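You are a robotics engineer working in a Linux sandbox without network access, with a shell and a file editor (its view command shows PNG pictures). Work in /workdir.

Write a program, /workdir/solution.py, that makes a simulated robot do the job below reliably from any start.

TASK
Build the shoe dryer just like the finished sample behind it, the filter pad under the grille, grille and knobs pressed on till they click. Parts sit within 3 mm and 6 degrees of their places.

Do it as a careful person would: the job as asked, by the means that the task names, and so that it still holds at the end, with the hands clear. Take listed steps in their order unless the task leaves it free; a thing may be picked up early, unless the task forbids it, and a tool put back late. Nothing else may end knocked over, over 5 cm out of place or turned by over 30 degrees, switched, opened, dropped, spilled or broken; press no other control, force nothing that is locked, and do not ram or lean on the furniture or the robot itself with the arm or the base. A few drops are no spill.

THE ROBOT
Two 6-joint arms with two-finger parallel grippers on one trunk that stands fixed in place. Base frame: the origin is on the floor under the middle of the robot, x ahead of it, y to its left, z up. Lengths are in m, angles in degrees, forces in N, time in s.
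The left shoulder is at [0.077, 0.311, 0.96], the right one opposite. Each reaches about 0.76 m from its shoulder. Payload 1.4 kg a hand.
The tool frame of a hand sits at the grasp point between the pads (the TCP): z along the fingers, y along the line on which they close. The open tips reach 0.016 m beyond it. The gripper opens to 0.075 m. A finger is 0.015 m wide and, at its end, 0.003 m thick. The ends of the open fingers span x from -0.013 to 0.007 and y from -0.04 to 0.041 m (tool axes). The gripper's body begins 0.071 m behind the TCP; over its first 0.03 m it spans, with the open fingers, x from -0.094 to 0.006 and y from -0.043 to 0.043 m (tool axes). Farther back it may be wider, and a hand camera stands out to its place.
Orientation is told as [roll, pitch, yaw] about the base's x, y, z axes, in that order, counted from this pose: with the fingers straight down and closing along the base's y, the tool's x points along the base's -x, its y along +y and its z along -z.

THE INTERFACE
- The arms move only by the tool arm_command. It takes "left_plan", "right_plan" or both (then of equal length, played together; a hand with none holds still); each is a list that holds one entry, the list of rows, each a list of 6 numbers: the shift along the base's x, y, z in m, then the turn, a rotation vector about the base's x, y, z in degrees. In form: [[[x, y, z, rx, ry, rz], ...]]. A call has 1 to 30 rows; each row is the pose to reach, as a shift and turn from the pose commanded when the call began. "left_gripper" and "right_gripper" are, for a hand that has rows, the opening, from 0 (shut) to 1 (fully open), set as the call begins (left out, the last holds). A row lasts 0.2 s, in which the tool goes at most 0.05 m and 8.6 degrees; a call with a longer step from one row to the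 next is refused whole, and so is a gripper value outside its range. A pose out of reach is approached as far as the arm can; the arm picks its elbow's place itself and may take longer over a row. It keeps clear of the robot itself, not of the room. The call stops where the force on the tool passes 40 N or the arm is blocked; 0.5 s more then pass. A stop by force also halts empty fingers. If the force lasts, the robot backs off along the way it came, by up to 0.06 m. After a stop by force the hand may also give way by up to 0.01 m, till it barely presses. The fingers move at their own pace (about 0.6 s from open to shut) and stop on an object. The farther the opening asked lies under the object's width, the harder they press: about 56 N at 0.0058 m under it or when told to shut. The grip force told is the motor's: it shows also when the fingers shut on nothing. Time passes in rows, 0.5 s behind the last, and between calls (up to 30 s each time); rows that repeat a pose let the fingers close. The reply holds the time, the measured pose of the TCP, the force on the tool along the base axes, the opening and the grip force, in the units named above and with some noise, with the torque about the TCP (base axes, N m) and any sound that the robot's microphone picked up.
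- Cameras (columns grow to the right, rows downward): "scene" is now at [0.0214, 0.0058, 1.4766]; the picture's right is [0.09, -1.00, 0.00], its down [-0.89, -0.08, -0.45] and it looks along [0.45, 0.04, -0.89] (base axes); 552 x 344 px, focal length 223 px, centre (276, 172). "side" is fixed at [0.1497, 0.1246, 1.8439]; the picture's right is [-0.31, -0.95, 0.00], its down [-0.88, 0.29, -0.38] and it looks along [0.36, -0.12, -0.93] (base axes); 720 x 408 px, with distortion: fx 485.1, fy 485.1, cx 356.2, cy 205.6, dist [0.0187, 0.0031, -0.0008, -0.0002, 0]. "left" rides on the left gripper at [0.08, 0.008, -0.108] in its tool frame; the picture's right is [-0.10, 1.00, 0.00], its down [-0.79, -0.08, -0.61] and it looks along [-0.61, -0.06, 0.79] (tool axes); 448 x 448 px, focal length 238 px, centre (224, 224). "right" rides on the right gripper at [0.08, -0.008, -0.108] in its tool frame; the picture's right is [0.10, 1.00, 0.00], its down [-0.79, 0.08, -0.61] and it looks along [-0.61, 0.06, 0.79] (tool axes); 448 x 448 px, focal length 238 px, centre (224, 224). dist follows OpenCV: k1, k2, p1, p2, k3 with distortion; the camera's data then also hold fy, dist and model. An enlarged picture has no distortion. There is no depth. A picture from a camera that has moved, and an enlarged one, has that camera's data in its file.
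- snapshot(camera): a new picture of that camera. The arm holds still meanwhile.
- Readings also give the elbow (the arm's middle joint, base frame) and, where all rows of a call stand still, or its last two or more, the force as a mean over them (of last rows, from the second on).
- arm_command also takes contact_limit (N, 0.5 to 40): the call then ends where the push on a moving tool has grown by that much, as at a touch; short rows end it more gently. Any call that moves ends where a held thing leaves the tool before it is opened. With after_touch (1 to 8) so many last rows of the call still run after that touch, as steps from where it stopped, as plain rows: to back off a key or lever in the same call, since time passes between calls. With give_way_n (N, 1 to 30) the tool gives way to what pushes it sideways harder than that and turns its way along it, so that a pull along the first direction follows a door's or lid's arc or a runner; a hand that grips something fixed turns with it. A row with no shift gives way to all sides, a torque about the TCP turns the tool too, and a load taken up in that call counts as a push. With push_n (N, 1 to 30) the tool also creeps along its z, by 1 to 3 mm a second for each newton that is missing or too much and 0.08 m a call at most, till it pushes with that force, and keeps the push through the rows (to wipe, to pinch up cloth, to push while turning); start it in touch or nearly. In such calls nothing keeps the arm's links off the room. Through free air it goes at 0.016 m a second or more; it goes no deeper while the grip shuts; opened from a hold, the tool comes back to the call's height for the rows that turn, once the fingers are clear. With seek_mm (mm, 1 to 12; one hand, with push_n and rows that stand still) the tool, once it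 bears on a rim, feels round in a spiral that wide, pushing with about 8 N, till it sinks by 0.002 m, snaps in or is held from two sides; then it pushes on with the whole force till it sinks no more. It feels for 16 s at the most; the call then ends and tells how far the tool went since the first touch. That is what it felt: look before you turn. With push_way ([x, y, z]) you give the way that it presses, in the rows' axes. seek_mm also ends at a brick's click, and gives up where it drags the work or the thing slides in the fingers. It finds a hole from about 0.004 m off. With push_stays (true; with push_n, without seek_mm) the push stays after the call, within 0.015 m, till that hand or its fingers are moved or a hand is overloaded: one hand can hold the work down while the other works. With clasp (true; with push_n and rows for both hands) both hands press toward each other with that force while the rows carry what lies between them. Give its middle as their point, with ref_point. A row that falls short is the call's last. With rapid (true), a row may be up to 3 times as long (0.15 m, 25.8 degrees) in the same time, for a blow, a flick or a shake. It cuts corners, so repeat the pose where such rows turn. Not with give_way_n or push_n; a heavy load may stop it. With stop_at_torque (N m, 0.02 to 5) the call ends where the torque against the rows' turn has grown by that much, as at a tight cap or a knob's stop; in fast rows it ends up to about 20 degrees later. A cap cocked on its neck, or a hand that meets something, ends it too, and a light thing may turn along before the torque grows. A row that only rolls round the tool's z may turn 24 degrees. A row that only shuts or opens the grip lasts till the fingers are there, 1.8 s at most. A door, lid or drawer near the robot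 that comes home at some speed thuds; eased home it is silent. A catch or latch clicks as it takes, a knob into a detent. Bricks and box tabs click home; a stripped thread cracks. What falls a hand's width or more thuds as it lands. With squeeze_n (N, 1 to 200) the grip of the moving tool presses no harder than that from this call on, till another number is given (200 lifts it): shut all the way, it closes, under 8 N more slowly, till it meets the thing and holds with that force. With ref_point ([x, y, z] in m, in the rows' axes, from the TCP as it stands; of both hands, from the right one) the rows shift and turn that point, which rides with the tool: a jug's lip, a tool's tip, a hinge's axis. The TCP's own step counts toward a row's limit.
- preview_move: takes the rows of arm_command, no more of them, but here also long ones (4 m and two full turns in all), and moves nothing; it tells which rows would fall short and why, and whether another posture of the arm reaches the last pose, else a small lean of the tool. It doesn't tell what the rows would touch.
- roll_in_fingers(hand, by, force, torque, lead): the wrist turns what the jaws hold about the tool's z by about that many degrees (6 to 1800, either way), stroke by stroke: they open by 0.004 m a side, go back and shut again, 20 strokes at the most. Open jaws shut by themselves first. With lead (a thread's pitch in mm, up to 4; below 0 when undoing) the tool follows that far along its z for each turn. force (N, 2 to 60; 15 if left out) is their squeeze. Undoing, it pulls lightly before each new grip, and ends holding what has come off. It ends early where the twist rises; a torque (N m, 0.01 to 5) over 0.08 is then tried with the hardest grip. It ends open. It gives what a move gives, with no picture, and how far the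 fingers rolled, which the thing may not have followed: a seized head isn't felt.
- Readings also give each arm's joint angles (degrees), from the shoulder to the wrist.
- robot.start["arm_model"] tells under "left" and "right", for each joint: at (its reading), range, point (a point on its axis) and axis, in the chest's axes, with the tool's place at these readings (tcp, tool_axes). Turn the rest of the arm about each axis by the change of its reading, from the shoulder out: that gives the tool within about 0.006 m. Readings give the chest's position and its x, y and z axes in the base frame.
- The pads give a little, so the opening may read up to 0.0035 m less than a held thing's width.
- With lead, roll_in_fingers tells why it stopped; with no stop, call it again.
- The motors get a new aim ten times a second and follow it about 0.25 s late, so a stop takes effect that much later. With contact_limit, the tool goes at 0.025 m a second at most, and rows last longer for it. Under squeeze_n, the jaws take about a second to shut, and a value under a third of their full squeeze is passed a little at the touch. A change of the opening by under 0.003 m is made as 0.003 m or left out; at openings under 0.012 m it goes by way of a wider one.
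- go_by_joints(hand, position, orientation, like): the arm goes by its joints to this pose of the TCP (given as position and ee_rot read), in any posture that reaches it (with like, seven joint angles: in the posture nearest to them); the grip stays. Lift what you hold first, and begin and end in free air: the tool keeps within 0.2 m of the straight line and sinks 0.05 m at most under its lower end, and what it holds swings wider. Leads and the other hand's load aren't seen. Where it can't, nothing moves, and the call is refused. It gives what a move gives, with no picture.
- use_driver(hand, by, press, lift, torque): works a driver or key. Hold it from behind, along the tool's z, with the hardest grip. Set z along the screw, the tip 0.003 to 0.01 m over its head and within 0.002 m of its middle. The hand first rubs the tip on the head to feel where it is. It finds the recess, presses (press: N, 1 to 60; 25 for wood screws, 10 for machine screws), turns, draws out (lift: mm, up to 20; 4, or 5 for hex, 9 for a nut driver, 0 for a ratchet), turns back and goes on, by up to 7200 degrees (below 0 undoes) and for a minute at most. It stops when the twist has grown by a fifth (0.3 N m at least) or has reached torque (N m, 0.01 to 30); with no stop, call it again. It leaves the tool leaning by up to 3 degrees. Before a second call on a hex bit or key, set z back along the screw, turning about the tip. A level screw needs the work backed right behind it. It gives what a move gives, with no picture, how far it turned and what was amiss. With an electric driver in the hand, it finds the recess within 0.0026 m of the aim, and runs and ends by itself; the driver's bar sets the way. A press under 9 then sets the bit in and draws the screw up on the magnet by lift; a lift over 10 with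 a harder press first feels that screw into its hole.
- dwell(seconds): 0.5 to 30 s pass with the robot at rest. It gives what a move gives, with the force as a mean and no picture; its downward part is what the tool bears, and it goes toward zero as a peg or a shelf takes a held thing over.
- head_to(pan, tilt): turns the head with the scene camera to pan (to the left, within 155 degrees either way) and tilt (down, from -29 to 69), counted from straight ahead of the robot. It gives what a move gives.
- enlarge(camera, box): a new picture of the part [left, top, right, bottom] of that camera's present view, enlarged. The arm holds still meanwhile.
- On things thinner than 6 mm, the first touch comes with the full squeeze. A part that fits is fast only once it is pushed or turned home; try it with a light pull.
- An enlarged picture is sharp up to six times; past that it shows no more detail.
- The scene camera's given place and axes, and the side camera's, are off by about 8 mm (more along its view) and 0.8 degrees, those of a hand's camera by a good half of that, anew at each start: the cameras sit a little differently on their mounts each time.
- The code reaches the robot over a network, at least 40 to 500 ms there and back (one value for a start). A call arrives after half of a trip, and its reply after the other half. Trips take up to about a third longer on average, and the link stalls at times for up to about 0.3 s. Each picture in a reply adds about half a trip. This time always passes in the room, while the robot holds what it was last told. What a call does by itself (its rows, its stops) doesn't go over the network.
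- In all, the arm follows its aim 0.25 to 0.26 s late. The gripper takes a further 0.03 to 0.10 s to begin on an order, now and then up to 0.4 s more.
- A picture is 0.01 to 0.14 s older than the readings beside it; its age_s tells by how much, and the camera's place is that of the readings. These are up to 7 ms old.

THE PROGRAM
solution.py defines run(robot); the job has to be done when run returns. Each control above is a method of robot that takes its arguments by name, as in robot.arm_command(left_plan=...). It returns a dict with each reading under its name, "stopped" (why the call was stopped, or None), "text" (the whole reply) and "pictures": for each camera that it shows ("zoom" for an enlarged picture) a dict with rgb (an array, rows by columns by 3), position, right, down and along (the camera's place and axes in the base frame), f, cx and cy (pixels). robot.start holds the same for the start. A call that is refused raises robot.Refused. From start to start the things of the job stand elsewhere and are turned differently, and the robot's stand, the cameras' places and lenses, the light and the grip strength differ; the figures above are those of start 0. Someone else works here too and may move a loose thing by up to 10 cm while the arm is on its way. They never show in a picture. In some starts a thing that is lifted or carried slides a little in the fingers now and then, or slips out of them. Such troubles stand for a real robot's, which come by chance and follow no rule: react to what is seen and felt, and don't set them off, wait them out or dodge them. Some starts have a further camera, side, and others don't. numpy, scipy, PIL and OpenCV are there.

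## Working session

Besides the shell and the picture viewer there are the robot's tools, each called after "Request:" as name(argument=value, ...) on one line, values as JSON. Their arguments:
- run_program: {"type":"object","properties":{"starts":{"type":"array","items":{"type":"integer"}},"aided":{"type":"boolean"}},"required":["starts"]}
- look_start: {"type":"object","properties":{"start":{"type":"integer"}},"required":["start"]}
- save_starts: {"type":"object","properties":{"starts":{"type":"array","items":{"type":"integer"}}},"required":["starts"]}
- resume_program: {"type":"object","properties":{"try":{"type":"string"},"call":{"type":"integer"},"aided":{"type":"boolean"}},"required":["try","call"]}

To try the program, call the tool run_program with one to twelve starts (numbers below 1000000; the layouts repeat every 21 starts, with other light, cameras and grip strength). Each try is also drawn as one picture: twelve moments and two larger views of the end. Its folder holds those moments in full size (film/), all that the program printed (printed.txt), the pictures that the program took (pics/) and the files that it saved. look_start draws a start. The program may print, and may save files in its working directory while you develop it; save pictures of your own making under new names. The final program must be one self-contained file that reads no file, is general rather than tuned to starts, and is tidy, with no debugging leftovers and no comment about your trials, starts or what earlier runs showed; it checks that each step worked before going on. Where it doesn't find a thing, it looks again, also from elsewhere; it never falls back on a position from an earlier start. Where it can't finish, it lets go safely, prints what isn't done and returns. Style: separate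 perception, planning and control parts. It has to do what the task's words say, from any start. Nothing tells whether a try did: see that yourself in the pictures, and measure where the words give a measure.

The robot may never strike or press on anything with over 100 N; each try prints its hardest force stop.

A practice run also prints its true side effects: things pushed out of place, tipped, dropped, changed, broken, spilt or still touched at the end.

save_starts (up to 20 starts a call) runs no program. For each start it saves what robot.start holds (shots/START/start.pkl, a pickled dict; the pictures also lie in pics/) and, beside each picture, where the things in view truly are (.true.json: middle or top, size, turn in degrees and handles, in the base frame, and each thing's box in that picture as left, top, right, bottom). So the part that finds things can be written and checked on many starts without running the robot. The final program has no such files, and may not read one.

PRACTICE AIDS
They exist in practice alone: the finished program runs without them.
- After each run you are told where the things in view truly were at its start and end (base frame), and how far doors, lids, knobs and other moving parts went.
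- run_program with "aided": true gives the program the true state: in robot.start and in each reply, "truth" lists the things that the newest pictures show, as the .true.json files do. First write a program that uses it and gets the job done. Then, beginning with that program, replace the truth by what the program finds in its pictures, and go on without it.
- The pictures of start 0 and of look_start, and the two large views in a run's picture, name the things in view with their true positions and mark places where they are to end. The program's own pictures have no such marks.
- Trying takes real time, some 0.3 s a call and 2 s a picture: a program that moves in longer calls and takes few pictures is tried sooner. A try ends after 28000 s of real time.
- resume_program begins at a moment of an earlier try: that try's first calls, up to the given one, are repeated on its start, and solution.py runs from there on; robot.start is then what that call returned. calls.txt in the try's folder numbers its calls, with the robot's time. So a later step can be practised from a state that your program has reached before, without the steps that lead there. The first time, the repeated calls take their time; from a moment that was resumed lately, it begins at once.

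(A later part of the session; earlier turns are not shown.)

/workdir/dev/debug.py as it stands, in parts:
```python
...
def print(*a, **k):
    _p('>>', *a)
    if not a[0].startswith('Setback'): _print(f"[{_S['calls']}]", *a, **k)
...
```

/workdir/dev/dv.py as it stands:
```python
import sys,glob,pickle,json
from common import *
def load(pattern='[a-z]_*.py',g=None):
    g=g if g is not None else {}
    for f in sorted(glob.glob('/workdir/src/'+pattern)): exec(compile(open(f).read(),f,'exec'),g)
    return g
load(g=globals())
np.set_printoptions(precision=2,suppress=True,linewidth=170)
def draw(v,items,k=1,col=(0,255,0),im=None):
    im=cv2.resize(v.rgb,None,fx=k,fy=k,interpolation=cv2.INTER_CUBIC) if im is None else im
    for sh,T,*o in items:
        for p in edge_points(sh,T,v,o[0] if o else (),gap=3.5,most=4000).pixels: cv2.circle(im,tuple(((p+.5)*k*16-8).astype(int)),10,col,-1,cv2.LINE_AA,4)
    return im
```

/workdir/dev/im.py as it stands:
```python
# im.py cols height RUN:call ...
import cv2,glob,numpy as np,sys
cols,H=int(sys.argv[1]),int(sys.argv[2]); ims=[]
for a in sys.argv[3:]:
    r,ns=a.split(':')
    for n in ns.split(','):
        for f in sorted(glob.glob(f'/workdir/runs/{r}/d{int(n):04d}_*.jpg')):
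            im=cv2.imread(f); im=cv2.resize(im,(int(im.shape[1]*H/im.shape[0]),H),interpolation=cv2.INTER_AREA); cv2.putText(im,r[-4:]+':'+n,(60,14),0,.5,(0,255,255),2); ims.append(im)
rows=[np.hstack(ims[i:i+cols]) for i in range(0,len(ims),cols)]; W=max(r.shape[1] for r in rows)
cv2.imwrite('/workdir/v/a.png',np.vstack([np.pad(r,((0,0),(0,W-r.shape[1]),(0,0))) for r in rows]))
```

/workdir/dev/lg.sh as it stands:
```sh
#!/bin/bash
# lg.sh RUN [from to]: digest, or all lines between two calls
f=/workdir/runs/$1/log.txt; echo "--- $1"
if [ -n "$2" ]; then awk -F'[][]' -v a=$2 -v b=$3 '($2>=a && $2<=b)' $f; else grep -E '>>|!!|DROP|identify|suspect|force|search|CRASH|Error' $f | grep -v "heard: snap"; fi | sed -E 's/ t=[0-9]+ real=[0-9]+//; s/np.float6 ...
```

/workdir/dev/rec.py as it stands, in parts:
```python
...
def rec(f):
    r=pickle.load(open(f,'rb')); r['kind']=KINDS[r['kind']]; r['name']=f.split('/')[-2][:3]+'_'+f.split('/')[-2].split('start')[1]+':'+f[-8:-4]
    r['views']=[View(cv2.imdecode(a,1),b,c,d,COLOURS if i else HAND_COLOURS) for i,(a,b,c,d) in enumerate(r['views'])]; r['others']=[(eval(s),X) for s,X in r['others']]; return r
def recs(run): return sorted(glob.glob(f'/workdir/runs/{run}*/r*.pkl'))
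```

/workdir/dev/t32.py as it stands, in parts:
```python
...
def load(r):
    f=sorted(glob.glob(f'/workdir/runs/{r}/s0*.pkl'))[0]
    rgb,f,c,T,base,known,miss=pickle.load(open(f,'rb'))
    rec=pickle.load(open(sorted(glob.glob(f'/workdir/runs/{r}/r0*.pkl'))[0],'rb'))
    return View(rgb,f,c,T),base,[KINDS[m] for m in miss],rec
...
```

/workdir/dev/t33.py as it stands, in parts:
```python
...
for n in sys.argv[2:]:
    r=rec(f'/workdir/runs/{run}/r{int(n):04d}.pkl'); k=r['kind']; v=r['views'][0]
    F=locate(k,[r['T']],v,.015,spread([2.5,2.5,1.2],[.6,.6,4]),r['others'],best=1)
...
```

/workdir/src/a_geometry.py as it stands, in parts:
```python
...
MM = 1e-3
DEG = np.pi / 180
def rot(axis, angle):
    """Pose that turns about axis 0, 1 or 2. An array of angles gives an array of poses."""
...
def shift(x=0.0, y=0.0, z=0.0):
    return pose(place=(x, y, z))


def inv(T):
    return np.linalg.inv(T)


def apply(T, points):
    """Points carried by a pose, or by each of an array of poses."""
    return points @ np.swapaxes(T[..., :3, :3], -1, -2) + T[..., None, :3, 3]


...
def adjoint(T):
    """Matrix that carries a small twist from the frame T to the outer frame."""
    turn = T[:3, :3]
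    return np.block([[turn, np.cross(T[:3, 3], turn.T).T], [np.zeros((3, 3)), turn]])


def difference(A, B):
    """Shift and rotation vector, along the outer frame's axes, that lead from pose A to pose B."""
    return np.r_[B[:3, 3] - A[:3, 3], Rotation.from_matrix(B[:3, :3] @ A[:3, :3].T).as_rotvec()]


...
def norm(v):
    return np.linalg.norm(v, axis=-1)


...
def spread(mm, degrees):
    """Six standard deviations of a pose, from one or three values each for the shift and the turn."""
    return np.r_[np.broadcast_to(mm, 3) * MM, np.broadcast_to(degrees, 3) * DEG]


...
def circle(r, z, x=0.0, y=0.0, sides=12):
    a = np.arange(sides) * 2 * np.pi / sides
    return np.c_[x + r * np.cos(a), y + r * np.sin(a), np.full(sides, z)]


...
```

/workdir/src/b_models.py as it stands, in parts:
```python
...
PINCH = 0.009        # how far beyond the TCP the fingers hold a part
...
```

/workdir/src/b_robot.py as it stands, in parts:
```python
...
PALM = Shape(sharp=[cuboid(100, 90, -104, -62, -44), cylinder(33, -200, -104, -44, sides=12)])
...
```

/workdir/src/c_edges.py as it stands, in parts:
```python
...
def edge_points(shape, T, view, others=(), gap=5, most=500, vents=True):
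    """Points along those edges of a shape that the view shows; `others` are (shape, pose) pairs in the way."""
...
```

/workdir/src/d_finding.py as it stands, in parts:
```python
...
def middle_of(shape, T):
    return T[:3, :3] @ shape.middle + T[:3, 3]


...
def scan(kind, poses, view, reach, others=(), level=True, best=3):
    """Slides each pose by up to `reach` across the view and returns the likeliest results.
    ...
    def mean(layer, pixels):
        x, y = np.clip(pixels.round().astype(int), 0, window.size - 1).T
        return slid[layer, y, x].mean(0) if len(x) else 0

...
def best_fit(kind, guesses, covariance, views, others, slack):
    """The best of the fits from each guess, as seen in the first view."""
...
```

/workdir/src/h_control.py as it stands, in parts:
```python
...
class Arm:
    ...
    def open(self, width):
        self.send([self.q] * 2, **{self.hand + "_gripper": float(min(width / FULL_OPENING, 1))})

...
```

```bash
cd /workdir && cat dev/rec.py; sed -n 1,200p dev/debug.py; W=170 dev/lg.sh 039_start66 560 680 | head -70
```

```text
from dv import *
import common,time
KINDS={k.name:k for k in list(globals().values()) if isinstance(k,Kind)}
def rec(f):
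    r=pickle.load(open(f,'rb')); r['kind']=KINDS[r['kind']]; r['name']=f.split('/')[-2][:3]+'_'+f.split('/')[-2].split('start')[1]+':'+f[-8:-4]
    r['views']=[View(cv2.imdecode(a,1),b,c,d,COLOURS if i else HAND_COLOURS) for i,(a,b,c,d) in enumerate(r['views'])]; r['others']=[(eval(s),X) for s,X in r['others']]; return r
def recs(run): return sorted(glob.glob(f'/workdir/runs/{run}*/r*.pkl'))


# ---------------------------------------------------------------- development only
import time as _time, pickle as _pickle, traceback as _tb
np.set_printoptions(precision=1, suppress=True, linewidth=200)
_S = dict(truth=None, n=0, calls=0, b=None, t0=_time.time(), pics=[])
def _e(A, B): return difference(A, B) / spread(1, 1)
def _p(*a):
    with open('log.txt', 'a') as f: _print(re.sub(' +', ' ', ' '.join(map(str, (f"[{_S['calls']}]", *a)))).replace('[ ', '[').replace(' ]', ']'), file=f)
_print = print
def print(*a, **k):
    _p('>>', *a)
    if not a[0].startswith('Setback'): _print(f"[{_S['calls']}]", *a, **k)
def _wrap(owner, name):
    def deco(f):
        g = globals(); old = g[name] if owner is None else getattr(owner, name)
        new = lambda *a, **k: f(old, *a, **k)
        g.__setitem__(name, new) if owner is None else setattr(owner, name, new)
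    return deco
def _draw(v, items, others=(), text='', size=448):
    k = size / v.rgb.shape[0]; im = cv2.resize(v.rgb, None, fx=k, fy=k, interpolation=cv2.INTER_AREA)
    for (sh, T), col in zip(items, ((0, 255, 0), (255, 0, 255), (0, 255, 255))):
        for p in edge_points(sh, T, v, [o for o in others if o[0] is not sh or not np.allclose(o[1], T, atol=.02)], gap=5 / k, most=3000).pixels:
            cv2.circle(im, tuple(((p + .5) * k * 16 - 8).astype(int)), 12, col, -1, cv2.LINE_AA, 4)
    cv2.putText(im, text, (3, 14), 0, .5, (255, 255, 0)); return im
def _save(tag, ims):
    cv2.imwrite(f"d{_S['calls']:04d}_{tag}.jpg", np.hstack(ims)[..., ::-1], [cv2.IMWRITE_JPEG_QUALITY, 88])
def _rec(tag, kind, T, views, others):
    names = {id(v): k for k, v in globals().items() if isinstance(v, Shape)} | {id(v.shape): k + '.shape' for k, v in globals().items() if isinstance(v, Kind)} | {id(v): f'FINGERS[{k}]' for k, v in FINGERS.items()} | {id(v): f'LINKS[{k}]' for k, v in enumerate(LINKS)}
    _pickle.dump(dict(tag=tag, kind=kind.name, T=T, views=[(cv2.imencode('.jpg', v.rgb, [cv2.IMWRITE_JPEG_QUALITY, 97])[1], v.f, v.centre, v.T) for v in views], others=[(names[id(s)], X) for s, X in others], truth=_S['truth'], W=_S.get('W'), hold=_S['b'].load and _S['b'].load.hold), open(f"r{_S['calls']:04d}.pkl", 'wb'))
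def _true(kind, T):
    ts = [t for t in _S['truth'] or () if t['name'] == kind.name]
    if not ts: return ''
    c = middle_of(kind.shape, T); W = _S.get('W', np.eye(4)); c = apply(W, c[None])[0]
    t = min(ts, key=lambda t: norm(np.array(t['centre']) - c))
    return f"e{(c - t['centre']) * 1000} t{t['tilt']}"
@_wrap(Link, 'call')
def _(old, self, control, **k):
    _S['calls'] += 1; r = old(self, control, **k)
    if r.get('truth'): _S['truth'] = r['truth']
    if control == 'arm_command':
        h = [l for l in r['text'].split('\n') if 'heard' in l]
        for hand in SIDES:
            F = np.array(r[hand + '_ft_force'])
            if hand + '_plan' in k and not _S.get('lower'):
                _S.setdefault('F', []).append(norm(F))
                if norm(F) > 12: _p('   force', hand, F, [f.name for f in _tb.extract_stack() if f.name not in ('_', '<lambda>')][-4:-1])
        if h or r['stopped']: _p('   !!', h, r['stopped'])
    return r
@_wrap(Eyes, 'discover')
def _(old, self):
    r = old(self)
    if r:
        B = self.scene.base; _p('base', B[:3, 3] * 1000, np.arctan2(B[1, 0], B[0, 0]) / DEG, [(s.kind.name[:5], round(s.place[0, 3] * 1000), round(s.place[0, 0])) for s in self.scene.seats[2:]], self.head.gains * 100)
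    else: _p('discover failed')
    return r
@_wrap(Eyes, 'search')
def _(old, self, view, robot, changed):
    before = list(self.scene.parts); miss = self.scene.missing(); old(self, view, robot, changed)
    new = [p for p in self.scene.parts if p not in before]
    if miss:
        _p('search: missing', len(miss), 'found', [(p.kind.name, (p.T[:3, 3] * 1000).round().tolist(), round(p.T[2, 2], 1)) for p in new] if len(new) < 4 else len(new), 'still', [k.name for k in self.scene.missing()])
        im = view.rgb.copy()
        for p in self.scene.parts:
            for x in edge_points(p.kind.shape, p.T, view, gap=4).pixels: cv2.circle(im, tuple(x.round().astype(int)), 0, (0, 255, 0) if p in new else (255, 0, 255))
        _save('search', [im]); _pickle.dump((view.rgb, view.f, view.centre, view.T, self.scene.base, [(p.kind.name, p.T) for p in before], [k.name for k in miss]), open(f"s{_S['calls']:04d}.pkl", 'wb'))
    if 'W' not in _S and _S['truth'] and len(self.scene.parts) > 8:
        A = np.array([middle_of(p.kind.shape, p.T) for p in self.scene.parts]); ts = _S['b'].link.robot.start['truth'] + _S['truth']
        Bm = np.array([min((t['centre'] for t in ts if t['name'] == p.kind.name), key=lambda c: norm(c - a), default=a) for p, a in zip(self.scene.parts, A)])
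        x = least_squares(lambda x: (apply(twist(np.r_[x[:3], 0, 0, x[3]]), A) - Bm).ravel() * 1000, np.zeros(4), loss='soft_l1').x
        W = twist(np.r_[x[:3], 0, 0, x[3]]); B = W @ self.scene.base
        Bt = shift(*B[:2, 3].round(2), .79) @ rot(2, round(np.arctan2(B[1, 0], B[0, 0]) / DEG / 15) * 15 * DEG)
        _p('true base?', B[:3, 3] * 1000, _e(B, Bt)); _S['W'] = Bt @ inv(self.scene.base) if norm(_e(B, Bt)[:2]) < 2.5 else W
@_wrap(Builder, 'calibrate')
def _(old, self, arm):
    r = old(self, arm); m = arm.model
    if m.sightings: _p('calib', arm.hand, len(m.sightings), 'res', (np.array([untwist(a @ m.camera(q) @ s) for q, a, s, w in m.sightings]) / spread(1, 1)).std(0), m.errors / np.r_[[DEG] * 9, spread(1, 1), spread(1, 1)], self.eyes.cameras[arm.hand].gains * 100)
    return r
@_wrap(None, 'locate')
def _(old, kind, poses, view, reach, sigma, others=(), *a, **k):
    r = old(kind, poses, view, reach, sigma, others, *a, **k); _S['loc'] = (r, view, others); return r
@_wrap(Eyes, 'calibrate')
def _(old, self, hand):
    n = len(self.models[hand].sightings); r = old(self, hand); f, v, o = _S['loc']
    if n == len(self.models[hand].sightings): _p('  calib view failed', f.fit and (f.fit.quality, f.fit.count)); _save('calib', [_draw(v, [(BASE, f.T), (BASE, self.scene.base)], o)])
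    return r
@_wrap(Eyes, 'find_fingertips')
def _(old, self, hand, views):
    m = self.models[hand]; a = inv(m.mount)[:3, 3]; old(self, hand, views)
    _p('tips', hand, m.tcps and ((m.tcps[0] - a) * 1000, (m.tcps[0] - inv(m.mount)[:3, 3]) * 1000))
    _save('tips', [_draw(View(v.rgb, v.f, v.centre, m.mount), [(fingertips(self.link.opening(hand)), np.eye(4))], size=672) for v in views[:2]])
@_wrap(None, 'identify')
def _(old, kind, point, above, near, base, others):
    t = _time.time(); f = old(kind, point, above, near, base, others); point = np.array(point)
    _p(f'   identify {kind.name} {f.score:.2f}', 'at', middle_of(kind.shape, f.T) * 1000, 'tilt', round(np.degrees(np.arccos(np.clip(f.T[2, 2], -1, 1)))), _true(kind, f.T), f'{_time.time() - t:.0f}s')
    _rec('ident', kind, (point, base, f.T), [near, above], others); _save('ident', [_draw(v, [(kind.shape, f.T)], others, f'{f.score:.2f}') for v in (near, above)]); return f
@_wrap(Eyes, 'search_changes')
def _(old, self, view, robot, changed):
    n = len(self.scene.parts); old(self, view, robot, changed)
    for p in self.scene.parts[n:]: _p('suspect', p.kind.name, p.T[:3, 3] * 1000, _true(p.kind, p.T))
import os as _os
_n = re.search(r'start(\d+)', _os.getcwd()); DROPS = 0.35 if _n and 1000 <= int(_n[1]) < 2000 else 0
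@_wrap(Arm, 'follow')
def _(old, self, path, pace):
    b = _S['b']; rng = _S.setdefault('rng', np.random.default_rng(int(abs(b.link.robot.start['left_position'][0]) * 1e5)))
    if DROPS and b.load and b.load.arm is self and b.load.held and rng.random() < DROPS and _S.setdefault('drops', []).count(b.load.kind) < 1:
        _S['drops'].append(b.load.kind); full = np.vstack([self.q, path]); s = rng.random() * (len(full) - 1); k = int(s)
        old(self, np.vstack([full[1:k + 1], full[k] + (s - k) * (full[k + 1] - full[k])]), pace)
        _p('DROP', b.load.kind.name, (self.tool @ b.load.hold)[:3, 3] * 1000); self.open(b.load.width + .02); self.shut(200); return
    return old(self, path, pace)
@_wrap(Eyes, 'part_on_table')
def _(old, self, hand, part, reach):
    r = old(self, hand, part, reach); f, v, o = _S['loc']
    _p(f'   look {f.score:.2f}', 'moved', _e(part.T, f.T), _true(part.kind, f.T), 'tool err', _e(_S['b'].arms[hand].tool, f.T @ _S['move'].grasp) if reach < .01 else '')
    _rec('look', part.kind, part.T, [v], o); _save('look', [_draw(v, [(part.kind.shape, f.T)], o, f'{f.score:.2f}')]); return r
@_wrap(None, 'best_fit')
def _(old, kind, guesses, cov, views, others, slack):
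    r = old(kind, guesses, cov, views, others, slack); _S.setdefault('bf', []).append((r, views, others)); return r
def _last(kind, T, tag):
    L = _S.pop('bf'); f, views, o = next((x for x in L if T is not None and np.allclose(x[0].T, T)), L[0])
    _rec(tag, kind, T if T is not None else f.T, views, o)
    _save(tag, [_draw(v, [(kind.shape, f.T), (BASE, _S['b'].scene.base)], o + [(kind.shape, f.T)], f'{f.score:.2f}') for v in views])
    return '/'.join(f'{x[0].score:.2f}' for x in L)
@_wrap(Eyes, 'hold_of')
def _(old, self, hand, kind, hold, *a):
    _S.pop('bf', 0); r = old(self, hand, kind, hold, *a); pin = inv(hold) @ shift(z=PINCH)
    _p('   hold', _last(kind, None, 'hold'), r is not None and _e(hold @ pin, r @ pin), 'w', self.link.opening(hand)); return r
@_wrap(Eyes, 'at_seat')
def _(old, self, hand, seat, hold=None, part=None, learn=False):
    _S.pop('bf', 0); kind = seat.kind; r = old(self, hand, seat, hold, part, learn); sc = _last(kind, r and r[0], 'seat')
    pin = inv(hold) @ shift(z=PINCH) if hold is not None else None
    _p('   seat' if hold is not None else '   left', sc, r and _e(r[1], r[0]), 'dhold', r and hold is not None and _e(hold @ pin, r[2] @ pin)[[0, 1, 2, 4]], r and _true(kind, r[0])); return r
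@_wrap(Builder, 'lower')
def _(old, self, height, count):
    arm = self.load.arm; T0 = arm.tool; g = arm.send; log = []; _S['lower'] = True
    def send(qs, **k):
        g(qs, **k); F = self.link.reply[arm.hand + '_ft_force']; log.append(f"{norm(difference(T0, arm.aim)[:3]) * 1000:.0f}:{(T0[2, 3] - arm.tool[2, 3]) * 1000:.1f}/{F[2]:.0f},{np.hypot(*F[:2]):.0f}N")
    arm.send = send
    try: r = old(self, height, count)
    finally: del arm.send; _S['lower'] = False
    _p(f'   lower {height * 1000:.1f}', *log, r, _e(T0, arm.tool)[:2]); return r
@_wrap(Builder, 'carry_out')
def _(old, self, m):
    _S['move'] = m; tl = lambda T: round(np.degrees(np.arccos(np.clip(-T[2, 2], -1, 1))) * (1 if T[2, 0] <= 0 else -1))
    _p(f"== {m.part.kind.name} {self.working[m.arm].hand} {'seat' if m.seat else 'table'}{' skewed' * m.skewed} cost {m.cost:.1f} w {m.width * 1000:.0f} tilt {tl(m.part.T @ m.grasp)}>{tl(m.place @ m.grasp)} from {m.part.T[:3, 3] * 1000} to {m.place[:3, 3] * 1000} t={self.link.reply['t']:.0f} real={_time.time() - _S['t0']:.0f}")
    return old(self, m)
@_wrap(Builder, 'build')
def _(old, self):
    _S['b'] = self
    try: return old(self)
    except Setback: raise
    except Exception: _p(_tb.format_exc()); print('CRASH', _tb.format_exc()[-500:])
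    finally: import resource; print(f"end t={self.link.reply['t']:.0f} real={_time.time() - _S['t0']:.0f} cpu={_time.process_time():.0f} {resource.getrusage(0).ru_maxrss // 1000}MB"); _p('forces', np.percentile(_S['F'], [50, 90, 99, 100]))
--- 039_start66
[561] look 0.66 moved [-1.7 0.6 -0. -0. -0. 0.1] e[-3.5 1.2 3.] t0 tool err [-1.4 1.5 -0.7 -0.3 -0.1 -0.]
[564] hold 0.50/0.73 [-2.6 -0.1 5.5 0. -4.3 0.] w 0.033
[569] seat 0.62/0.63 [-0.6 1.2 45.1 -0. -0.3 0.6] dhold [-0. 0.3 0.1 -0.] e[2.3 2.1 -7.] t4
[577] seat 0.65/0.65 [0.1 -0.2 21. 0.2 -0.5 -0.4] dhold [0.2 -0.2 -0.2 0.1] e[3. 2.2 -7.2] t4
[582] seat 0.67/0.67 [-0.4 0.5 19.1 0.2 -0. -0.4] dhold [0.1 -0. -0.1 0.] e[2.8 1.9 -7.] t4
[586] lower 19.1 28:12.4/9,1N 40:13.5/12,0N 52:14.8/17,1N 21:11.7/5,1N False [3.8 3.7]
[590] seat 0.66/0.66 [-1.4 1.2 32.3 0.2 0.1 0.1] dhold [0. -0.1 0. 0.] e[2.7 2.2 -6.9] t4
[595] seat 0.65/0.65 [-1.8 -1.6 17.1 0.1 0. -0.4] dhold [0. 0. -0. -0.] e[2.6 1.8 -7.] t4
[599] lower 17.1 25:9.8/8,2N 37:11.0/13,0N 49:12.2/16,2N 17:9.0/2,2N False [1.2 2.7]
[603] seat 0.66/0.66 [-3.6 -1.4 31.9 0.2 0.1 -0.2] dhold [0. 0.1 -0. 0.1] e[2.9 2.2 -7.2] t4
[607] seat 0.64/0.64 [1.1 -0.1 19.9 0.3 -0.4 -0.5] dhold [-0.1 -0.1 0.1 -0.] e[2.5 1.9 -6.3] t4
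[611] seat 0.61/0.64 [1.2 -0.2 18.7 -0.1 -0.4 -0.2] dhold [0. 0.1 -0. 0.] e[3.3 1. -6.4] t4
[615] lower 18.7 28:11.9/6,1N 40:13.0/13,1N 52:14.4/16,0N 20:11.2/2,4N False [1.9 1.6]
[619] seat 0.66/0.66 [0.5 0.7 32.7 0.1 0. 0.3] dhold [0. -0. -0. 0.] e[2. 2.2 -6.4] t4
[624] seat 0.62/0.62 [-1.4 -1.3 17.3 0.2 0.1 -0.2] dhold [-0. -0. 0. -0.] e[2.3 1.5 -6.9] t4
[629] lower 17.3 25:10.2/7,1N 37:11.3/11,1N 49:12.5/15,2N 61:13.7/19,3N 18:14.7/0,2N False [-0.7 1.1]
[633] seat 0.67/0.67 [-1.3 -0.1 33.4 0.4 -0.1 -0.] dhold [0. 0. -0. 0.] e[2.2 2.7 -6.8] t4
[642] seat 0.66/0.66 [-0.8 0.7 16.9 0.1 -0.2 -0.6] dhold [0. -0. -0. -0.] e[1.9 1.9 -6.2] t4
[647] lower 16.9 24:9.5/7,2N 36:10.9/11,1N 48:12.2/15,2N 60:13.3/18,3N 17:8.9/0,2N False [0.1 1.7]
[651] seat 0.67/0.67 [-2.6 1.7 33.8 0.2 0. 0.1] dhold [-0. 0.1 0. 0.1] e[2.8 2.4 -6.3] t4
[659] seat 0.64/0.64 [0.4 -1.7 17. -0. -0.2 -0.3] dhold [0. -0. -0. -0.1] e[2. 2.4 -6.1] t4
[664] lower 17.0 24:9.5/8,1N 36:10.7/12,1N 48:12.0/16,1N 60:13.1/20,3N 17:12.3/-1,5N False [-1.2 -0.8]
[665] >> Setback: the shoe nozzle doesn't go home.
[667] hold 0.73/0.73 [-0.2 -0.1 0.2 -0. -0. 0.1] w 0.033
[669] hold 0.75/0.91 [0.7 -0. -6.6 -0.2 4.2 -0.2] w 0.033
```

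```bash
cd /workdir/dev && cat t42.py | head -30; cat > t67.py <<'EOF'
from rec import *
def held(r,best,reach=0.014):
    kind,hold,views,others=r['kind'],r['hold'],r['views'],r['others']
    tool=[X for s,X in others if s is PALM][0]
    def doubt(slide, swing):
        lever = adjoint(inv(hold) @ shift(z=PINCH))
        return lever @ np.diag(spread([slide, 1, slide], [0.8, swing, 0.8]) ** 2) @ lever.T
    T=tool@hold; pinch=tool@shift(z=PINCH)
    b=best_fit(kind,[T],doubt(2,2),views,others,0.003)
    swung=[pinch@rot(1,s*DEG)@inv(pinch)@T for s in range(-28,29,7)]
    starts=scan(kind,swung,views[0],reach,others,level=False,best=best)
    starts=[shift(*-(inv(tool) @ X @ inv(T) @ pinch)[1, 3] * tool[:3, 1]) @ X for X in starts]
    pin=inv(hold)@shift(z=PINCH)
    d=lambda X:(difference(hold@pin,inv(tool)@X@pin)/spread(1,1))[[0,2,4]].round(1)
    print(r['name'],'near %.2f'%b.score,d(b.T))
    for X in starts:
        t=time.time();f=best_fit(kind,[X],doubt(5,6),views,others,0.004)
        print('    ',d(X),'->',d(f.T),'%.2f q%.2f'%(f.score,f.fit.quality),'%.2fs'%(time.time()-t))
for n in sys.argv[1:]:
    held(rec(f'/workdir/runs/039_start66/r{int(n):04d}.pkl'),9)
EOF
python3 t67.py 564 569 582 667; cd ..; python3 dev/im.py 2 400 039_start66:564,582,669
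```

```text
from rec import *
import re
np.set_printoptions(precision=1,suppress=True,linewidth=200)
def tl(T): return round(np.degrees(np.arccos(-T[2,2]))*(1 if T[2,0]<=0 else -1))
def scene_from(run,call):
    r=rec(f'/workdir/runs/{run}/r{call:04d}.pkl'); O=r['others']; i=[k for k,(s,X) in enumerate(O) if s is PLINTH][0]; j=[k for k,(s,X) in enumerate(O) if s is BASE][0]
    K={id(k.shape):k for k in KINDS.values()}; B=O[j][1]; sc=Scene(B,O[i:]); sc.parts=[Part(K[id(s)],X) for s,X in O[j+1:i]]
    for s,X in O[i+2:]:
        seat=Seat(K[id(s)],inv(O[i][1])@X); sc.seats.append(seat)
        for p in sc.parts:
            if p.kind is seat.kind and norm(p.T[:3,3]-(B@seat.place)[:3,3])<.005: seat.part=p
    part=Part(r['kind'],r['T']); sc.parts.append(part); M=[]
    for h,e in re.findall(r'calib (left|right) \d+ res \[.*?\] \[(.*?)\]',open(f'/workdir/runs/{run}/log.txt').read()):
        m=ArmModel(SIDES[h],np.eye(4),np.arctan2(B[1,1],B[0,1])); m.errors=np.array(e.split(),float)*np.r_[[DEG]*9,spread(1,1),spread(1,1)]; M.append(m)
    return sc,M,part
if __name__=='__main__':
    sc,M,part=scene_from('027_start9',677); print(part.T[:3,3]*1000,np.degrees(np.arctan2(part.T[1,0],part.T[0,0])),untwist(inv(sc.base)@part.T)/spread(1,1))
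    for name,ob in (('none',Obstacles([(TABLE,sc.base,.004)])),('all',Obstacles.of(sc,[part]))):
      for gr in (SHOE.grasps,SHOE.far_grasps):
        c=grasp_costs(SHOE,part.T[None],M,ob,gr)[0]; a,g=np.nonzero(np.isfinite(c)); o=np.argsort(c[a,g])[:5]
        for i in o:
            T=part.T@gr[0][g[i]]; print(name,'LR'[a[i]],tl(T),'yaw',round(np.degrees(np.arctan2(T[1,2],T[0,2]))),round(gr[1][g[i]]*1000),round(c[a[i],g[i]],1),(gr[0][g[i]]@shift(z=PINCH))[:3,3]*1000,np.degrees(M[a[i]].joints(T)), (Obstacles.of(sc,[part]).gaps(carried(T,hand_spheres(opening_for(gr[1][g[i]],PICK_GAP)))[None])[0]*1000).round()[[0,1,-30,-29,-28,-27,-26,-25,-24]], int(Obstacles.of(sc,[part]).gaps(carried(T,hand_spheres(opening_for(gr[1][g[i]],PICK_GAP)))[None])[0].argmin()))
        print()
    from t16 import scene_of
    s2,_=scene_of(9); print([untwist(inv(s2.base)@p.T)/spread(1,1) for p in s2.parts if p.kind is SHOE], s2.base[:3,3])
039_66:0564 near 0.50 [ 0.5 -1.8 -4.2]
     [ 0. -0. -0.] -> [ 0.7 -2.2 -4.3] 0.49 q0.30 0.02s
     [-1.  -0.6 -7. ] -> [-2.6  5.5 -4.3] 0.74 q0.65 0.02s
     [ -1.   -0.6 -14. ] -> [-2.6  5.4 -4.3] 0.73 q0.64 0.02s
     [ -1.1  -0.6 -21. ] -> [-2.6  5.5 -4.3] 0.73 q0.65 0.02s
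     [-1.  -0.6  7. ] -> [-1.4 -1.2 -0.1] 0.86 q0.84 0.02s
     [-3.9 -2.3 21. ] -> [-1.4 -1.2 -0.1] 0.86 q0.84 0.03s
     [ -2.1  -1.2 -28. ] -> [-2.6  5.5 -4.3] 0.73 q0.65 0.02s
     [-2.1 -1.1 14. ] -> [-1.4 -1.2 -0.1] 0.86 q0.84 0.02s
     [-4.  -2.3 28. ] -> [-7.6  3.8 12.8] 0.49 q0.36 0.03s
039_66:0569 near 0.62 [-0.1  0.1 -0. ]
     [-2.  -1.2 -7. ] -> [ 2.4 -6.3 -2. ] 0.52 q0.35 0.07s
     [-0.9 -0.6 -0. ] -> [-0.1  0.1 -0. ] 0.62 q0.50 0.07s
     [ -1.   -0.6 -14. ] -> [ 2.4 -6.2 -2.2] 0.52 q0.36 0.07s
     [-0.9 -0.6  7. ] -> [-0.1  0.1 -0. ] 0.62 q0.50 0.07s
     [ -0.9  -0.6 -21. ] -> [ 1.5 -4.5 -2.9] 0.51 q0.35 0.07s
     [  0.1  -0.  -28. ] -> [ -4.5   7.1 -31.8] 0.44 q0.29 0.07s
     [-3.9 -2.2 14. ] -> [ 0.8 -6.8  4.1] 0.75 q0.70 0.07s
     [-6.  -3.3 21. ] -> [ 0.8 -6.8  4.1] 0.75 q0.69 0.07s
     [-6.7 -3.9 28. ] -> [-9.   1.7 18.6] 0.48 q0.35 0.07s
039_66:0582 near 0.67 [ 0.1 -0.1  0. ]
     [-0.9 -0.6 -0. ] -> [ 0.1 -0.1  0. ] 0.67 q0.58 0.07s
     [ -1.9  -1.2 -14. ] -> [ 1.  -3.2 -2.5] 0.51 q0.35 0.07s
     [-2.  -1.2 -7. ] -> [ 1.5 -4.1 -2.2] 0.52 q0.36 0.07s
     [-0.9 -0.6  7. ] -> [ 0.1 -0.1  0. ] 0.67 q0.58 0.08s
     [ -0.9  -0.6 -21. ] -> [-0.1 -0.8 -3.4] 0.61 q0.49 0.08s
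     [  0.1  -0.  -28. ] -> [ 0.1 -0.2 -0. ] 0.67 q0.58 0.07s
     [-4.9 -2.8 14. ] -> [ 0.8 -6.8  4.2] 0.79 q0.75 0.07s
     [-6.  -3.3 21. ] -> [-5.8 -0.  12.5] 0.48 q0.33 0.07s
     [-7.7 -4.4 28. ] -> [-7.7 -0.9 18.5] 0.51 q0.41 0.07s
039_66:0667 near 0.74 [-0.2  0.3 -0. ]
     [-0.9 -0.6 -0. ] -> [-0.2  0.3 -0. ] 0.74 q0.68 0.02s
     [-1.9 -1.2 -7. ] -> [ 0.5 -3.7 -6.8] 0.52 q0.37 0.02s
     [-1.  -0.6  7. ] -> [-0.2  0.3 -0. ] 0.73 q0.67 0.02s
     [ -0.9  -0.6 -14. ] -> [-0.2  0.3 -0. ] 0.73 q0.67 0.02s
     [ -1.   -0.6 -21. ] -> [-0.2  0.3 -0. ] 0.73 q0.67 0.02s
     [  0.  -0. -28.] -> [-0.2  0.3 -0. ] 0.74 q0.67 0.02s
     [-4.9 -2.8 21. ] -> [ 0.6 -6.4  4.2] 0.85 q0.83 0.02s
     [-4.9 -2.8 14. ] -> [ 0.6 -6.5  4.2] 0.87 q0.86 0.02s
     [-5.8 -3.3 28. ] -> [-8.6  1.4 18.3] 0.46 q0.32 0.03s
```

View /workdir/v/a.png

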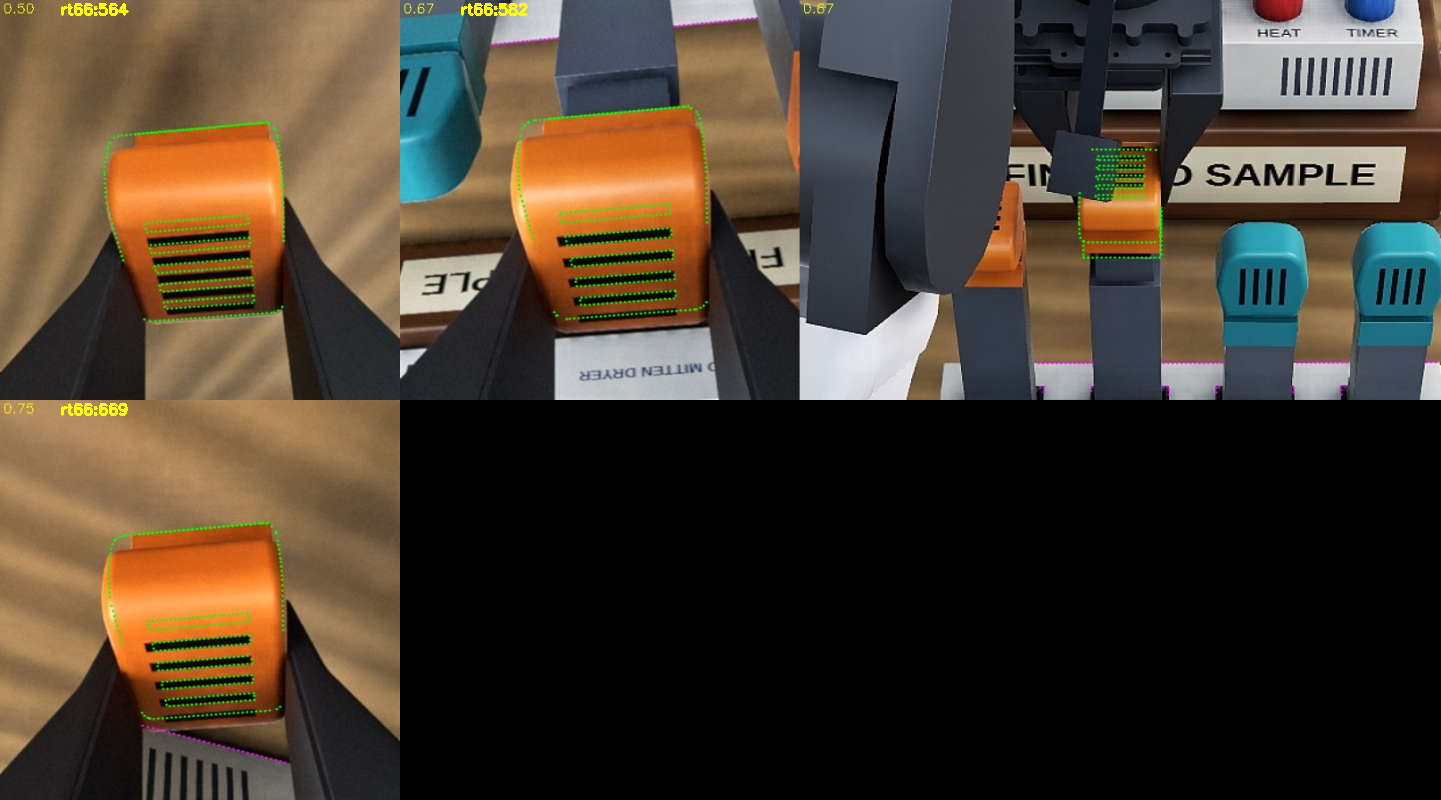

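```bash
cd /workdir/dev && cat > t68.py <<'EOF'
from rec import *
np.set_printoptions(precision=1,suppress=True,linewidth=200)
def held(r):
    kind,hold,views,others=r['kind'],r['hold'],r['views'],r['others']
    tool=[X for s,X in others if s is PALM][0]
    def doubt(slide, swing):
        lever = adjoint(inv(hold) @ shift(z=PINCH))
        return lever @ np.diag(spread([slide, 1, slide], [0.8, swing, 0.8]) ** 2) @ lever.T
    T=tool@hold; pinch=tool@shift(z=PINCH)
    b=best_fit(kind,[T],doubt(2,2),views,others,0.003)
    if b.score>0.82: return
    swung=[pinch@rot(1,s*DEG)@inv(pinch)@T for s in range(-28,29,7)]
    starts=scan(kind,swung,views[0],0.014,others,level=False,best=9) or [T]
    starts=[shift(*-(inv(tool) @ X @ inv(T) @ pinch)[1, 3] * tool[:3, 1]) @ X for X in starts]
    pin=inv(hold)@shift(z=PINCH)
    d=lambda X:(difference(hold@pin,inv(tool)@X@pin)/spread(1,1))[[0,2,4]].round(1)
    fs=[best_fit(kind,[X],doubt(5,6),views,others,0.004) for X in starts]
    def pick(L):
        w=max(L,key=lambda f:f.score); farther = norm(apply(w.T, kind.shape.corners) - apply(b.T, kind.shape.corners)).mean()
        return w if w.score > b.score + 0.06 + min(farther / 0.13, 0.12) else b
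    old=pick(fs[:3]) if b.score<.75 else b; new=pick(fs)
    def err(X):
        ts=[t for t in r['truth'] or () if t['name']==kind.name]
        if not ts or r['W'] is None: return None
        c=apply(r['W'],middle_of(kind.shape,X)[None])[0]; t=min(ts,key=lambda t:norm(np.array(t['centre'])-c))
        return ((c-t['centre'])*1000).round(1), round(np.degrees(np.arccos(min(abs(X[2,2]),1)))-t['tilt'])
    if norm(apply(old.T,kind.shape.corners)-apply(new.T,kind.shape.corners)).mean()>.0012:
        print(r['name'],r['tag'],kind.name,'near %.2f old %.2f new %.2f'%(b.score,old.score,new.score),d(old.T),d(new.T),err(old.T),err(new.T),flush=True)
    return 1
n=m=0
for run in sys.argv[1:]:
    for f in recs(run):
        raw=pickle.load(open(f,'rb'))
        if raw['tag'] in('hold','seat') and raw['hold'] is not None:
            n+=1; m+=held(rec(f)) or 0
print(n,m)
EOF
ls ../runs | cut -c1-3 | uniq -c | tail -15; (OMP_NUM_THREADS=1 timeout 560 python3 t68.py 039 > /tmp/a.txt 2>&1 & OMP_NUM_THREADS=1 timeout 560 python3 t68.py 031 > /tmp/b.txt 2>&1; wait); cat /tmp/a.txt /tmp/b.txt
```

```text
      1 025
      1 026
      9 027
      6 028
      2 029
     12 030
     12 031
      1 032
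      1 033
      1 034
      1 035
      1 036
      1 037
      1 038
     12 039
039_49:0099 seat filter pad near 0.63 old 0.63 new 0.79 [-1.   1.1  0.5] [ 0.6  0.4 -3.6] (array([1.3, 0. , 0.4]), 1) (array([-0.1,  0.2,  0.3]), 3)
039_56:0109 seat filter pad near 0.66 old 0.77 new 0.78 [ 2.5  3.1 11.7] [ 4.1  4.9 20.3] (array([-1.7,  0.2, -2.8]), 10) (array([-2.5,  0.4, -4.5]), 19)
039_66:0084 seat filter grille near 0.63 old 0.63 new 0.73 [0.5 1.7 2.8] [-0.   0.   0.1] (array([-0. ,  0.3, -1.4]), 2) (array([ 0.1, -0. ,  0.4]), -1)
039_66:0564 hold shoe nozzle near 0.50 old 0.74 new 0.86 [-2.6  5.5 -4.3] [-1.4 -1.2 -0.1] (array([-5.5,  1.9, -2.9]), 4) (array([-1.9,  0.9,  3.6]), 0)
039_66:0569 seat shoe nozzle near 0.62 old 0.62 new 0.75 [-0.1  0.1 -0. ] [ 0.8 -6.8  4.1] (array([ 2.3,  2.1, -7. ]), -4) (array([ 0.2, -0.3, -0.2]), 0)
039_66:0577 seat shoe nozzle near 0.65 old 0.65 new 0.81 [ 0.2 -0.2  0.1] [ 0.9 -6.9  4.3] (array([ 3.1,  2.2, -7.2]), -4) (array([ 0.9,  0. , -0.6]), 0)
039_66:0582 seat shoe nozzle near 0.67 old 0.67 new 0.79 [ 0.1 -0.1  0. ] [ 0.8 -6.8  4.2] (array([ 2.8,  1.9, -7. ]), -4) (array([ 0.7, -0.2, -0.4]), 0)
039_66:0590 seat shoe nozzle near 0.66 old 0.66 new 0.79 [ 0. -0.  0.] [ 0.6 -6.5  4.2] (array([ 2.7,  2.2, -6.9]), -4) (array([ 0.7,  0.2, -0.4]), 0)
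039_66:0595 seat shoe nozzle near 0.65 old 0.65 new 0.79 [ 0. -0. -0.] [ 0.7 -6.7  4.2] (array([ 2.6,  1.7, -7. ]), -4) (array([ 0.6, -0.4, -0.4]), 0)
039_66:0607 seat shoe nozzle near 0.64 old 0.64 new 0.78 [-0.   0.1 -0. ] [ 0.7 -6.6  4.1] (array([ 2.5,  1.9, -6.3]), -4) (array([ 0.5, -0.3,  0.3]), 0)
039_66:0611 seat shoe nozzle near 0.61 old 0.61 new 0.76 [ 0. -0.  0.] [ 0.8 -6.8  4.2] (array([ 3.3,  1. , -6.4]), -4) (array([ 1.2, -1.2,  0.2]), 0)
039_66:0624 seat shoe nozzle near 0.64 old 0.64 new 0.78 [ 0.  0. -0.] [ 0.8 -6.7  4.2] (array([ 2.3,  1.5, -6.8]), -4) (array([ 0.2, -0.7, -0.2]), 0)
039_66:0642 seat shoe nozzle near 0.66 old 0.66 new 0.80 [ 0. -0. -0.] [ 0.6 -6.5  4.2] (array([ 1.9,  1.9, -6.2]), -4) (array([-0.1, -0.1,  0.2]), 0)
039_66:0651 seat shoe nozzle near 0.67 old 0.67 new 0.78 [ 0. -0.  0.] [ 0.8 -6.7  4.2] (array([ 2.8,  2.3, -6.3]), -3) (array([0.8, 0.1, 0.3]), 0)
039_66:0659 seat shoe nozzle near 0.64 old 0.64 new 0.80 [ 0.  -0.1 -0.1] [ 0.7 -6.5  4.2] (array([ 2. ,  2.3, -6.1]), -4) (array([0. , 0.3, 0.4]), 0)
039_66:0667 hold shoe nozzle near 0.74 old 0.74 new 0.87 [-0.2  0.3 -0. ] [ 0.6 -6.5  4.2] (array([ 3.7,  2.4, -7.2]), -4) (array([ 1.5,  0.2, -0.5]), 0)
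039_66:0669 hold shoe nozzle near 0.76 old 0.76 new 0.91 [-0.1  0.1 -0. ] [ 0.7 -6.5  4.2] (array([ 1.8,  2.2, -5.2]), -4) (array([ 0.9, -0.7,  1.4]), 0)
039_68:0065 hold filter pad near 0.72 old 0.72 new 0.85 [ 0.4 -1.3 -0. ] [ 2.2 -3.9  0.7] (array([-2.8, -3.4, -0.1]), 2) (array([-5.3, -1.8,  1.2]), 2)
039_69:0477 seat long duct near 0.75 old 0.75 new 0.88 [0.2 0.4 0. ] [ 1.9  2.3 -1.7] (array([0.9, 0.1, 2.7]), -2) (array([0.8, 0.1, 0.4]), 0)
039_72:0440 seat long duct near 0.78 old 0.78 new 0.93 [ 0.5  0.6 -0.4] [ 0.9  2.  -0.9] (array([ 0.4, -0.7,  2.3]), -1) (array([ 0.7, -0.7,  0.9]), 0)
726 290
031_45:0491 hold shoe nozzle near 0.50 old 0.50 new 0.85 [-0.1 -1.6 -3.3] [-1.5 -1.3 -0.2] (array([-0. , -0.6,  2.2]), 1) (array([ 0.7, -0.1,  2.5]), 0)
031_46:0058 hold filter pad near 0.77 old 0.77 new 0.85 [-2.  -0.6 -1.3] [-2.5  0.4 -3.2] (array([-1.4, -2.2,  1.7]), 1) (array([-1.6, -3. ,  0.8]), 3)
031_56:0104 seat filter grille near 0.66 old 0.66 new 0.85 [-0.3 -0.3 -1.3] [-10.8   3.3  13.1] (array([1. , 0. , 1.3]), 0) (array([10.4, -0.1,  4.2]), 12)
031_56:0786 hold shoe nozzle near 0.47 old 0.47 new 0.66 [-1.4  0.6 -0.6] [-9.1 10.6 10.9] (array([ 1.4,  2.4, -0. ]), -1) (array([10.5,  5.3, -1.9]), 11)
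670 273
```

```bash
cd /workdir/dev && cat > t69.py <<'EOF'
from rec import *
ims=[]
for a in sys.argv[1:]:
    run,n,dx,dz,sw=a.split(':'); r=rec(f'/workdir/runs/{run}/r{int(n):04d}.pkl')
    kind,hold,views,others=r['kind'],r['hold'],r['views'],r['others']
    tool=[X for s,X in others if s is PALM][0];T=tool@hold; pinch=tool@shift(z=PINCH)
    lever = adjoint(inv(hold) @ shift(z=PINCH))
    D=lambda a,b:lever @ np.diag(spread([a, 1, a], [0.8, b, 0.8]) ** 2) @ lever.T
    X=pinch@shift(float(dx)*MM,0,float(dz)*MM)@rot(1,float(sw)*DEG)@inv(pinch)@T
    row=[]
    for f in (best_fit(kind,[T],D(2,2),views,others,.003),best_fit(kind,[X],D(5,6),views,others,.004)):
        print(a,'%.2f'%f.score,'q %.2f'%f.fit.quality,f.fit.count,[len(edge_points(kind.shape,f.T,v,others).points) for v in views])
        for v in views:
            k=330/v.rgb.shape[0]; im=cv2.resize(v.rgb,None,fx=k,fy=k,interpolation=cv2.INTER_AREA)
            for p in edge_points(kind.shape,f.T,v,others,gap=5/k,most=3000).pixels: cv2.circle(im,tuple(((p+.5)*k*16-8).astype(int)),12,(0,255,0),-1,cv2.LINE_AA,4)
            row.append(im)
    ims.append(np.hstack(row))
w=max(i.shape[1] for i in ims)
cv2.imwrite('/workdir/v/a.png',np.vstack([np.pad(i,((0,0),(0,w-i.shape[1]),(0,0))) for i in ims])[...,::-1])
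EOF
python3 t69.py 031_start56:104:-10.8:3.3:13.1 031_start56:786:-9.1:10.6:10.9 039_start56:109:4.1:4.9:20.3; cat ../src/c_edges.py | sed -n 95,220p
```

```text
031_start56:104:-10.8:3.3:13.1 0.66 q 0.52 409 [308, 101]
031_start56:104:-10.8:3.3:13.1 0.86 q 0.81 305 [271, 33]
031_start56:786:-9.1:10.6:10.9 0.47 q 0.34 184 [181]
031_start56:786:-9.1:10.6:10.9 0.65 q 0.59 228 [227]
039_start56:109:4.1:4.9:20.3 0.66 q 0.70 84 [84, 0]
039_start56:109:4.1:4.9:20.3 0.78 q 0.87 79 [79, 0]
    way, length = unit(eye - points), norm(eye - points)
    out = np.zeros(len(points), bool)
    along = ((shape.middle - points) * way).sum(1, keepdims=True)
    near = np.flatnonzero(norm(points + along * way - shape.middle) < shape.radius)
    for planes in shape.planes if len(near) else ():
        height = points[near] @ planes[:, :3].T + planes[:, 3] + 5e-5
        slope = way[near] @ planes[:, :3].T
        t = -height / np.where(abs(slope) < 1e-9, 1e-9, slope)
        enter, leave = np.where(slope <= -1e-9, t, -9).max(1), np.where(slope > -1e-9, t, 9).min(1)
        out[near] |= np.maximum(enter, 6e-4) < np.minimum(leave, length[near])
    if len(shape.pits):
        at_rim = points[:, :2] - way[:, :2] * points[:, 2:] / np.maximum(way[:, 2:], 1e-3)
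        within = [(abs(p[:, None] - shape.pits[:, 2:]) < shape.pits[:, :2] / 2).all(2) for p in (at_rim, points[:, :2])]
        out &= ~((within[0] & within[1]).any(1) & (points[:, 2] < 0))
    return out


@dataclass
class EdgePoints:
    points: np.ndarray    # in the shape's frame
    pixels: np.ndarray
    normals: np.ndarray   # in the picture: into a marking, out of an outline
    outline: np.ndarray
    marking: np.ndarray


def edge_points(shape, T, view, others=(), gap=5, most=500, vents=True):
    """Points along those edges of a shape that the view shows; `others` are (shape, pose) pairs in the way."""
    eye, roles = (inv(T) @ view.T)[:3, 3], shape.roles
    facing = np.einsum("ekj,ej->ek", shape.normals, unit(eye - shape.ends[:, 0]))
    outline = (facing.prod(1) < 0) & (roles != RIDGE)
    crease = (facing.min(1) > 0.25 * np.isin(roles, (RIDGE, VENT))) & (roles != SMOOTH) & (vents | (roles != VENT))
    edges = np.flatnonzero(outline | crease)
    ahead = (apply(inv(view.T) @ T, shape.ends[edges])[..., 2] > 0.01).all(1)
    ends = view.pixels(shape.ends[edges], T)
    length = np.minimum(norm(ends[:, 1] - ends[:, 0]), 3000) * ahead
    total = np.r_[0, np.cumsum(length)]
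    at = np.arange(gap / 2, total[-1], gap)
    k = np.searchsorted(total, at) - 1
    edges, share = edges[k], ((at - total[k]) / length[k])[:, None]
    points = shape.ends[edges, 0] * (1 - share) + shape.ends[edges, 1] * share
    keep = np.flatnonzero(view.holds(view.pixels(points, T)))
    keep = keep[::1 + len(keep) // most]
    keep = keep[~hidden(points[keep], eye, shape)]
    for other, where in others:
        X = inv(where) @ T
        keep = keep[~hidden(apply(X, points[keep]), apply(X, eye[None])[0], other)]
    edges, points = edges[keep], points[keep]
    pixels = view.pixels(points, T)
    tangent = unit(view.pixels(points + 1e-4 * unit(shape.ends[edges, 1] - shape.ends[edges, 0]), T) - pixels)
    normals = np.c_[tangent[:, 1], -tangent[:, 0]]
    outward = view.pixels(points + 1e-4 * shape.normals[edges].sum(1), T) - pixels
    normals[outline[edges] & ((outward * normals).sum(1) < 0)] *= -1
    return EdgePoints(points, pixels, normals, outline[edges], roles[edges] >= DARK)


def find_edges(view, seen, reach, colour=None):
    """For each edge point: how far along its normal the likeliest edge lies, and how clear it is (0 to 1)."""
    steps = np.arange(-np.ceil(2 * reach) - 3, np.ceil(2 * reach) + 4)
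    line = seen.pixels[:, None] + steps[:, None] * seen.normals[:, None]
    aside = 1.5 * seen.normals[:, None, ::-1] * [-1, 1]
    profile = sum(lookup(view.image, line + k * aside) for k in (-1, 0, 1)) / 3
    change = profile[:, 2:] - profile[:, :-2]
    slope = norm(change)
    slope[seen.marking[:, None] & (change.sum(2) > 0)] = 0
    peaks = np.zeros_like(slope)
    peaks[:, 1:-1] = slope[:, 1:-1] * ((slope[:, 1:-1] >= slope[:, 2:]) & (slope[:, 1:-1] > slope[:, :-2]))
    strength = np.maximum(peaks * 14 / np.sqrt(norm(profile[:, 1:-1]) + 60) - 5, 0)
    clear = np.minimum(strength / 25, 1)
    merit = np.sqrt(strength) * np.exp(-0.5 * (steps[1:-1] / reach) ** 2)
    if colour:
        inside = lookup(likeness(view, colour), line[:, 1:-1] - 2.5 * seen.normals[:, None])
        fitting = np.where(seen.marking[:, None], 1, 0.15 + 0.85 * inside)
        merit, clear = merit * fitting, clear * fitting
    i, k = np.arange(len(merit)), merit.argmax(1).clip(1, merit.shape[1] - 2)
    a, b, c = slope[i, k - 1], slope[i, k], slope[i, k + 1]
    return steps[k + 1] + np.clip(0.5 * (a - c) / np.minimum(a - 2 * b + c, -1e-6), -0.5, 0.5), clear[i, k]


def edge_jacobian(view, T, points, normals):
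    """Pixels that each point moves along its normal for a twist of the shape in its own frame."""
    M = inv(view.T) @ T
    p = apply(M, points)
    pull = np.c_[normals, -(normals * p[:, :2] / p[:, 2:]).sum(1)] * view.f / p[:, 2:] @ M[:3, :3]
    return np.c_[pull, np.cross(points, pull)]


@dataclass
class Fit:
    T: np.ndarray
    quality: float = 0.0   # share of the edge points that lie on an edge of the picture
    count: int = 0
    information: np.ndarray = field(default_factory=lambda: np.zeros((6, 6)))


def fit_shape(shape, guess, sigma, views, others=(), colour=None, start=None, reaches=(6, 4, 3, 2, 1.5)):
    """The pose near the guess (standard deviations sigma, in the shape's frame) that fits the views best."""
    T = guess if start is None else start
    prior = np.diag(1 / np.asarray(sigma) ** 2) if np.ndim(sigma) == 1 else inv(sigma)
    result = Fit(T)
    for reach in reaches:
        matches = []
        for view in views:
            # Each vent looks like the next, so they only count once the rest has come close.
            close = reach <= max(2, 1.2 * MM * view.f / norm(T[:3, 3] - view.T[:3, 3]))
            seen = edge_points(shape, T, view, others, vents=close)
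            if len(seen.points) >= 5:
                offset, clear = find_edges(view, seen, reach, colour)
                matches.append((view, seen, seen.pixels + offset[:, None] * seen.normals, clear))
        if not matches:
            return Fit(T)
        for softness in (0.8, 0.6, 0.45):
            information, pull, hits = np.zeros((6, 6)), -prior @ untwist(inv(guess) @ T), []
            for view, seen, targets, clear in matches:
                miss = ((targets - view.pixels(seen.points, T)) * seen.normals).sum(1)
                J = edge_jacobian(view, T, seen.points, seen.normals)
                weight = clear / (1 + (miss / (reach * softness)) ** 2) ** 2 / 4
                information += J.T @ (J * weight[:, None])
                pull += J.T @ (weight * miss)
                hits.append(np.minimum(3 * clear, 1) * (abs(miss) < 1.3))
            T = T @ twist(np.linalg.solve(prior + information, pull))
        hits = np.concatenate(hits)
        result = Fit(T, float(hits.mean()), len(hits), information)
    return result
```

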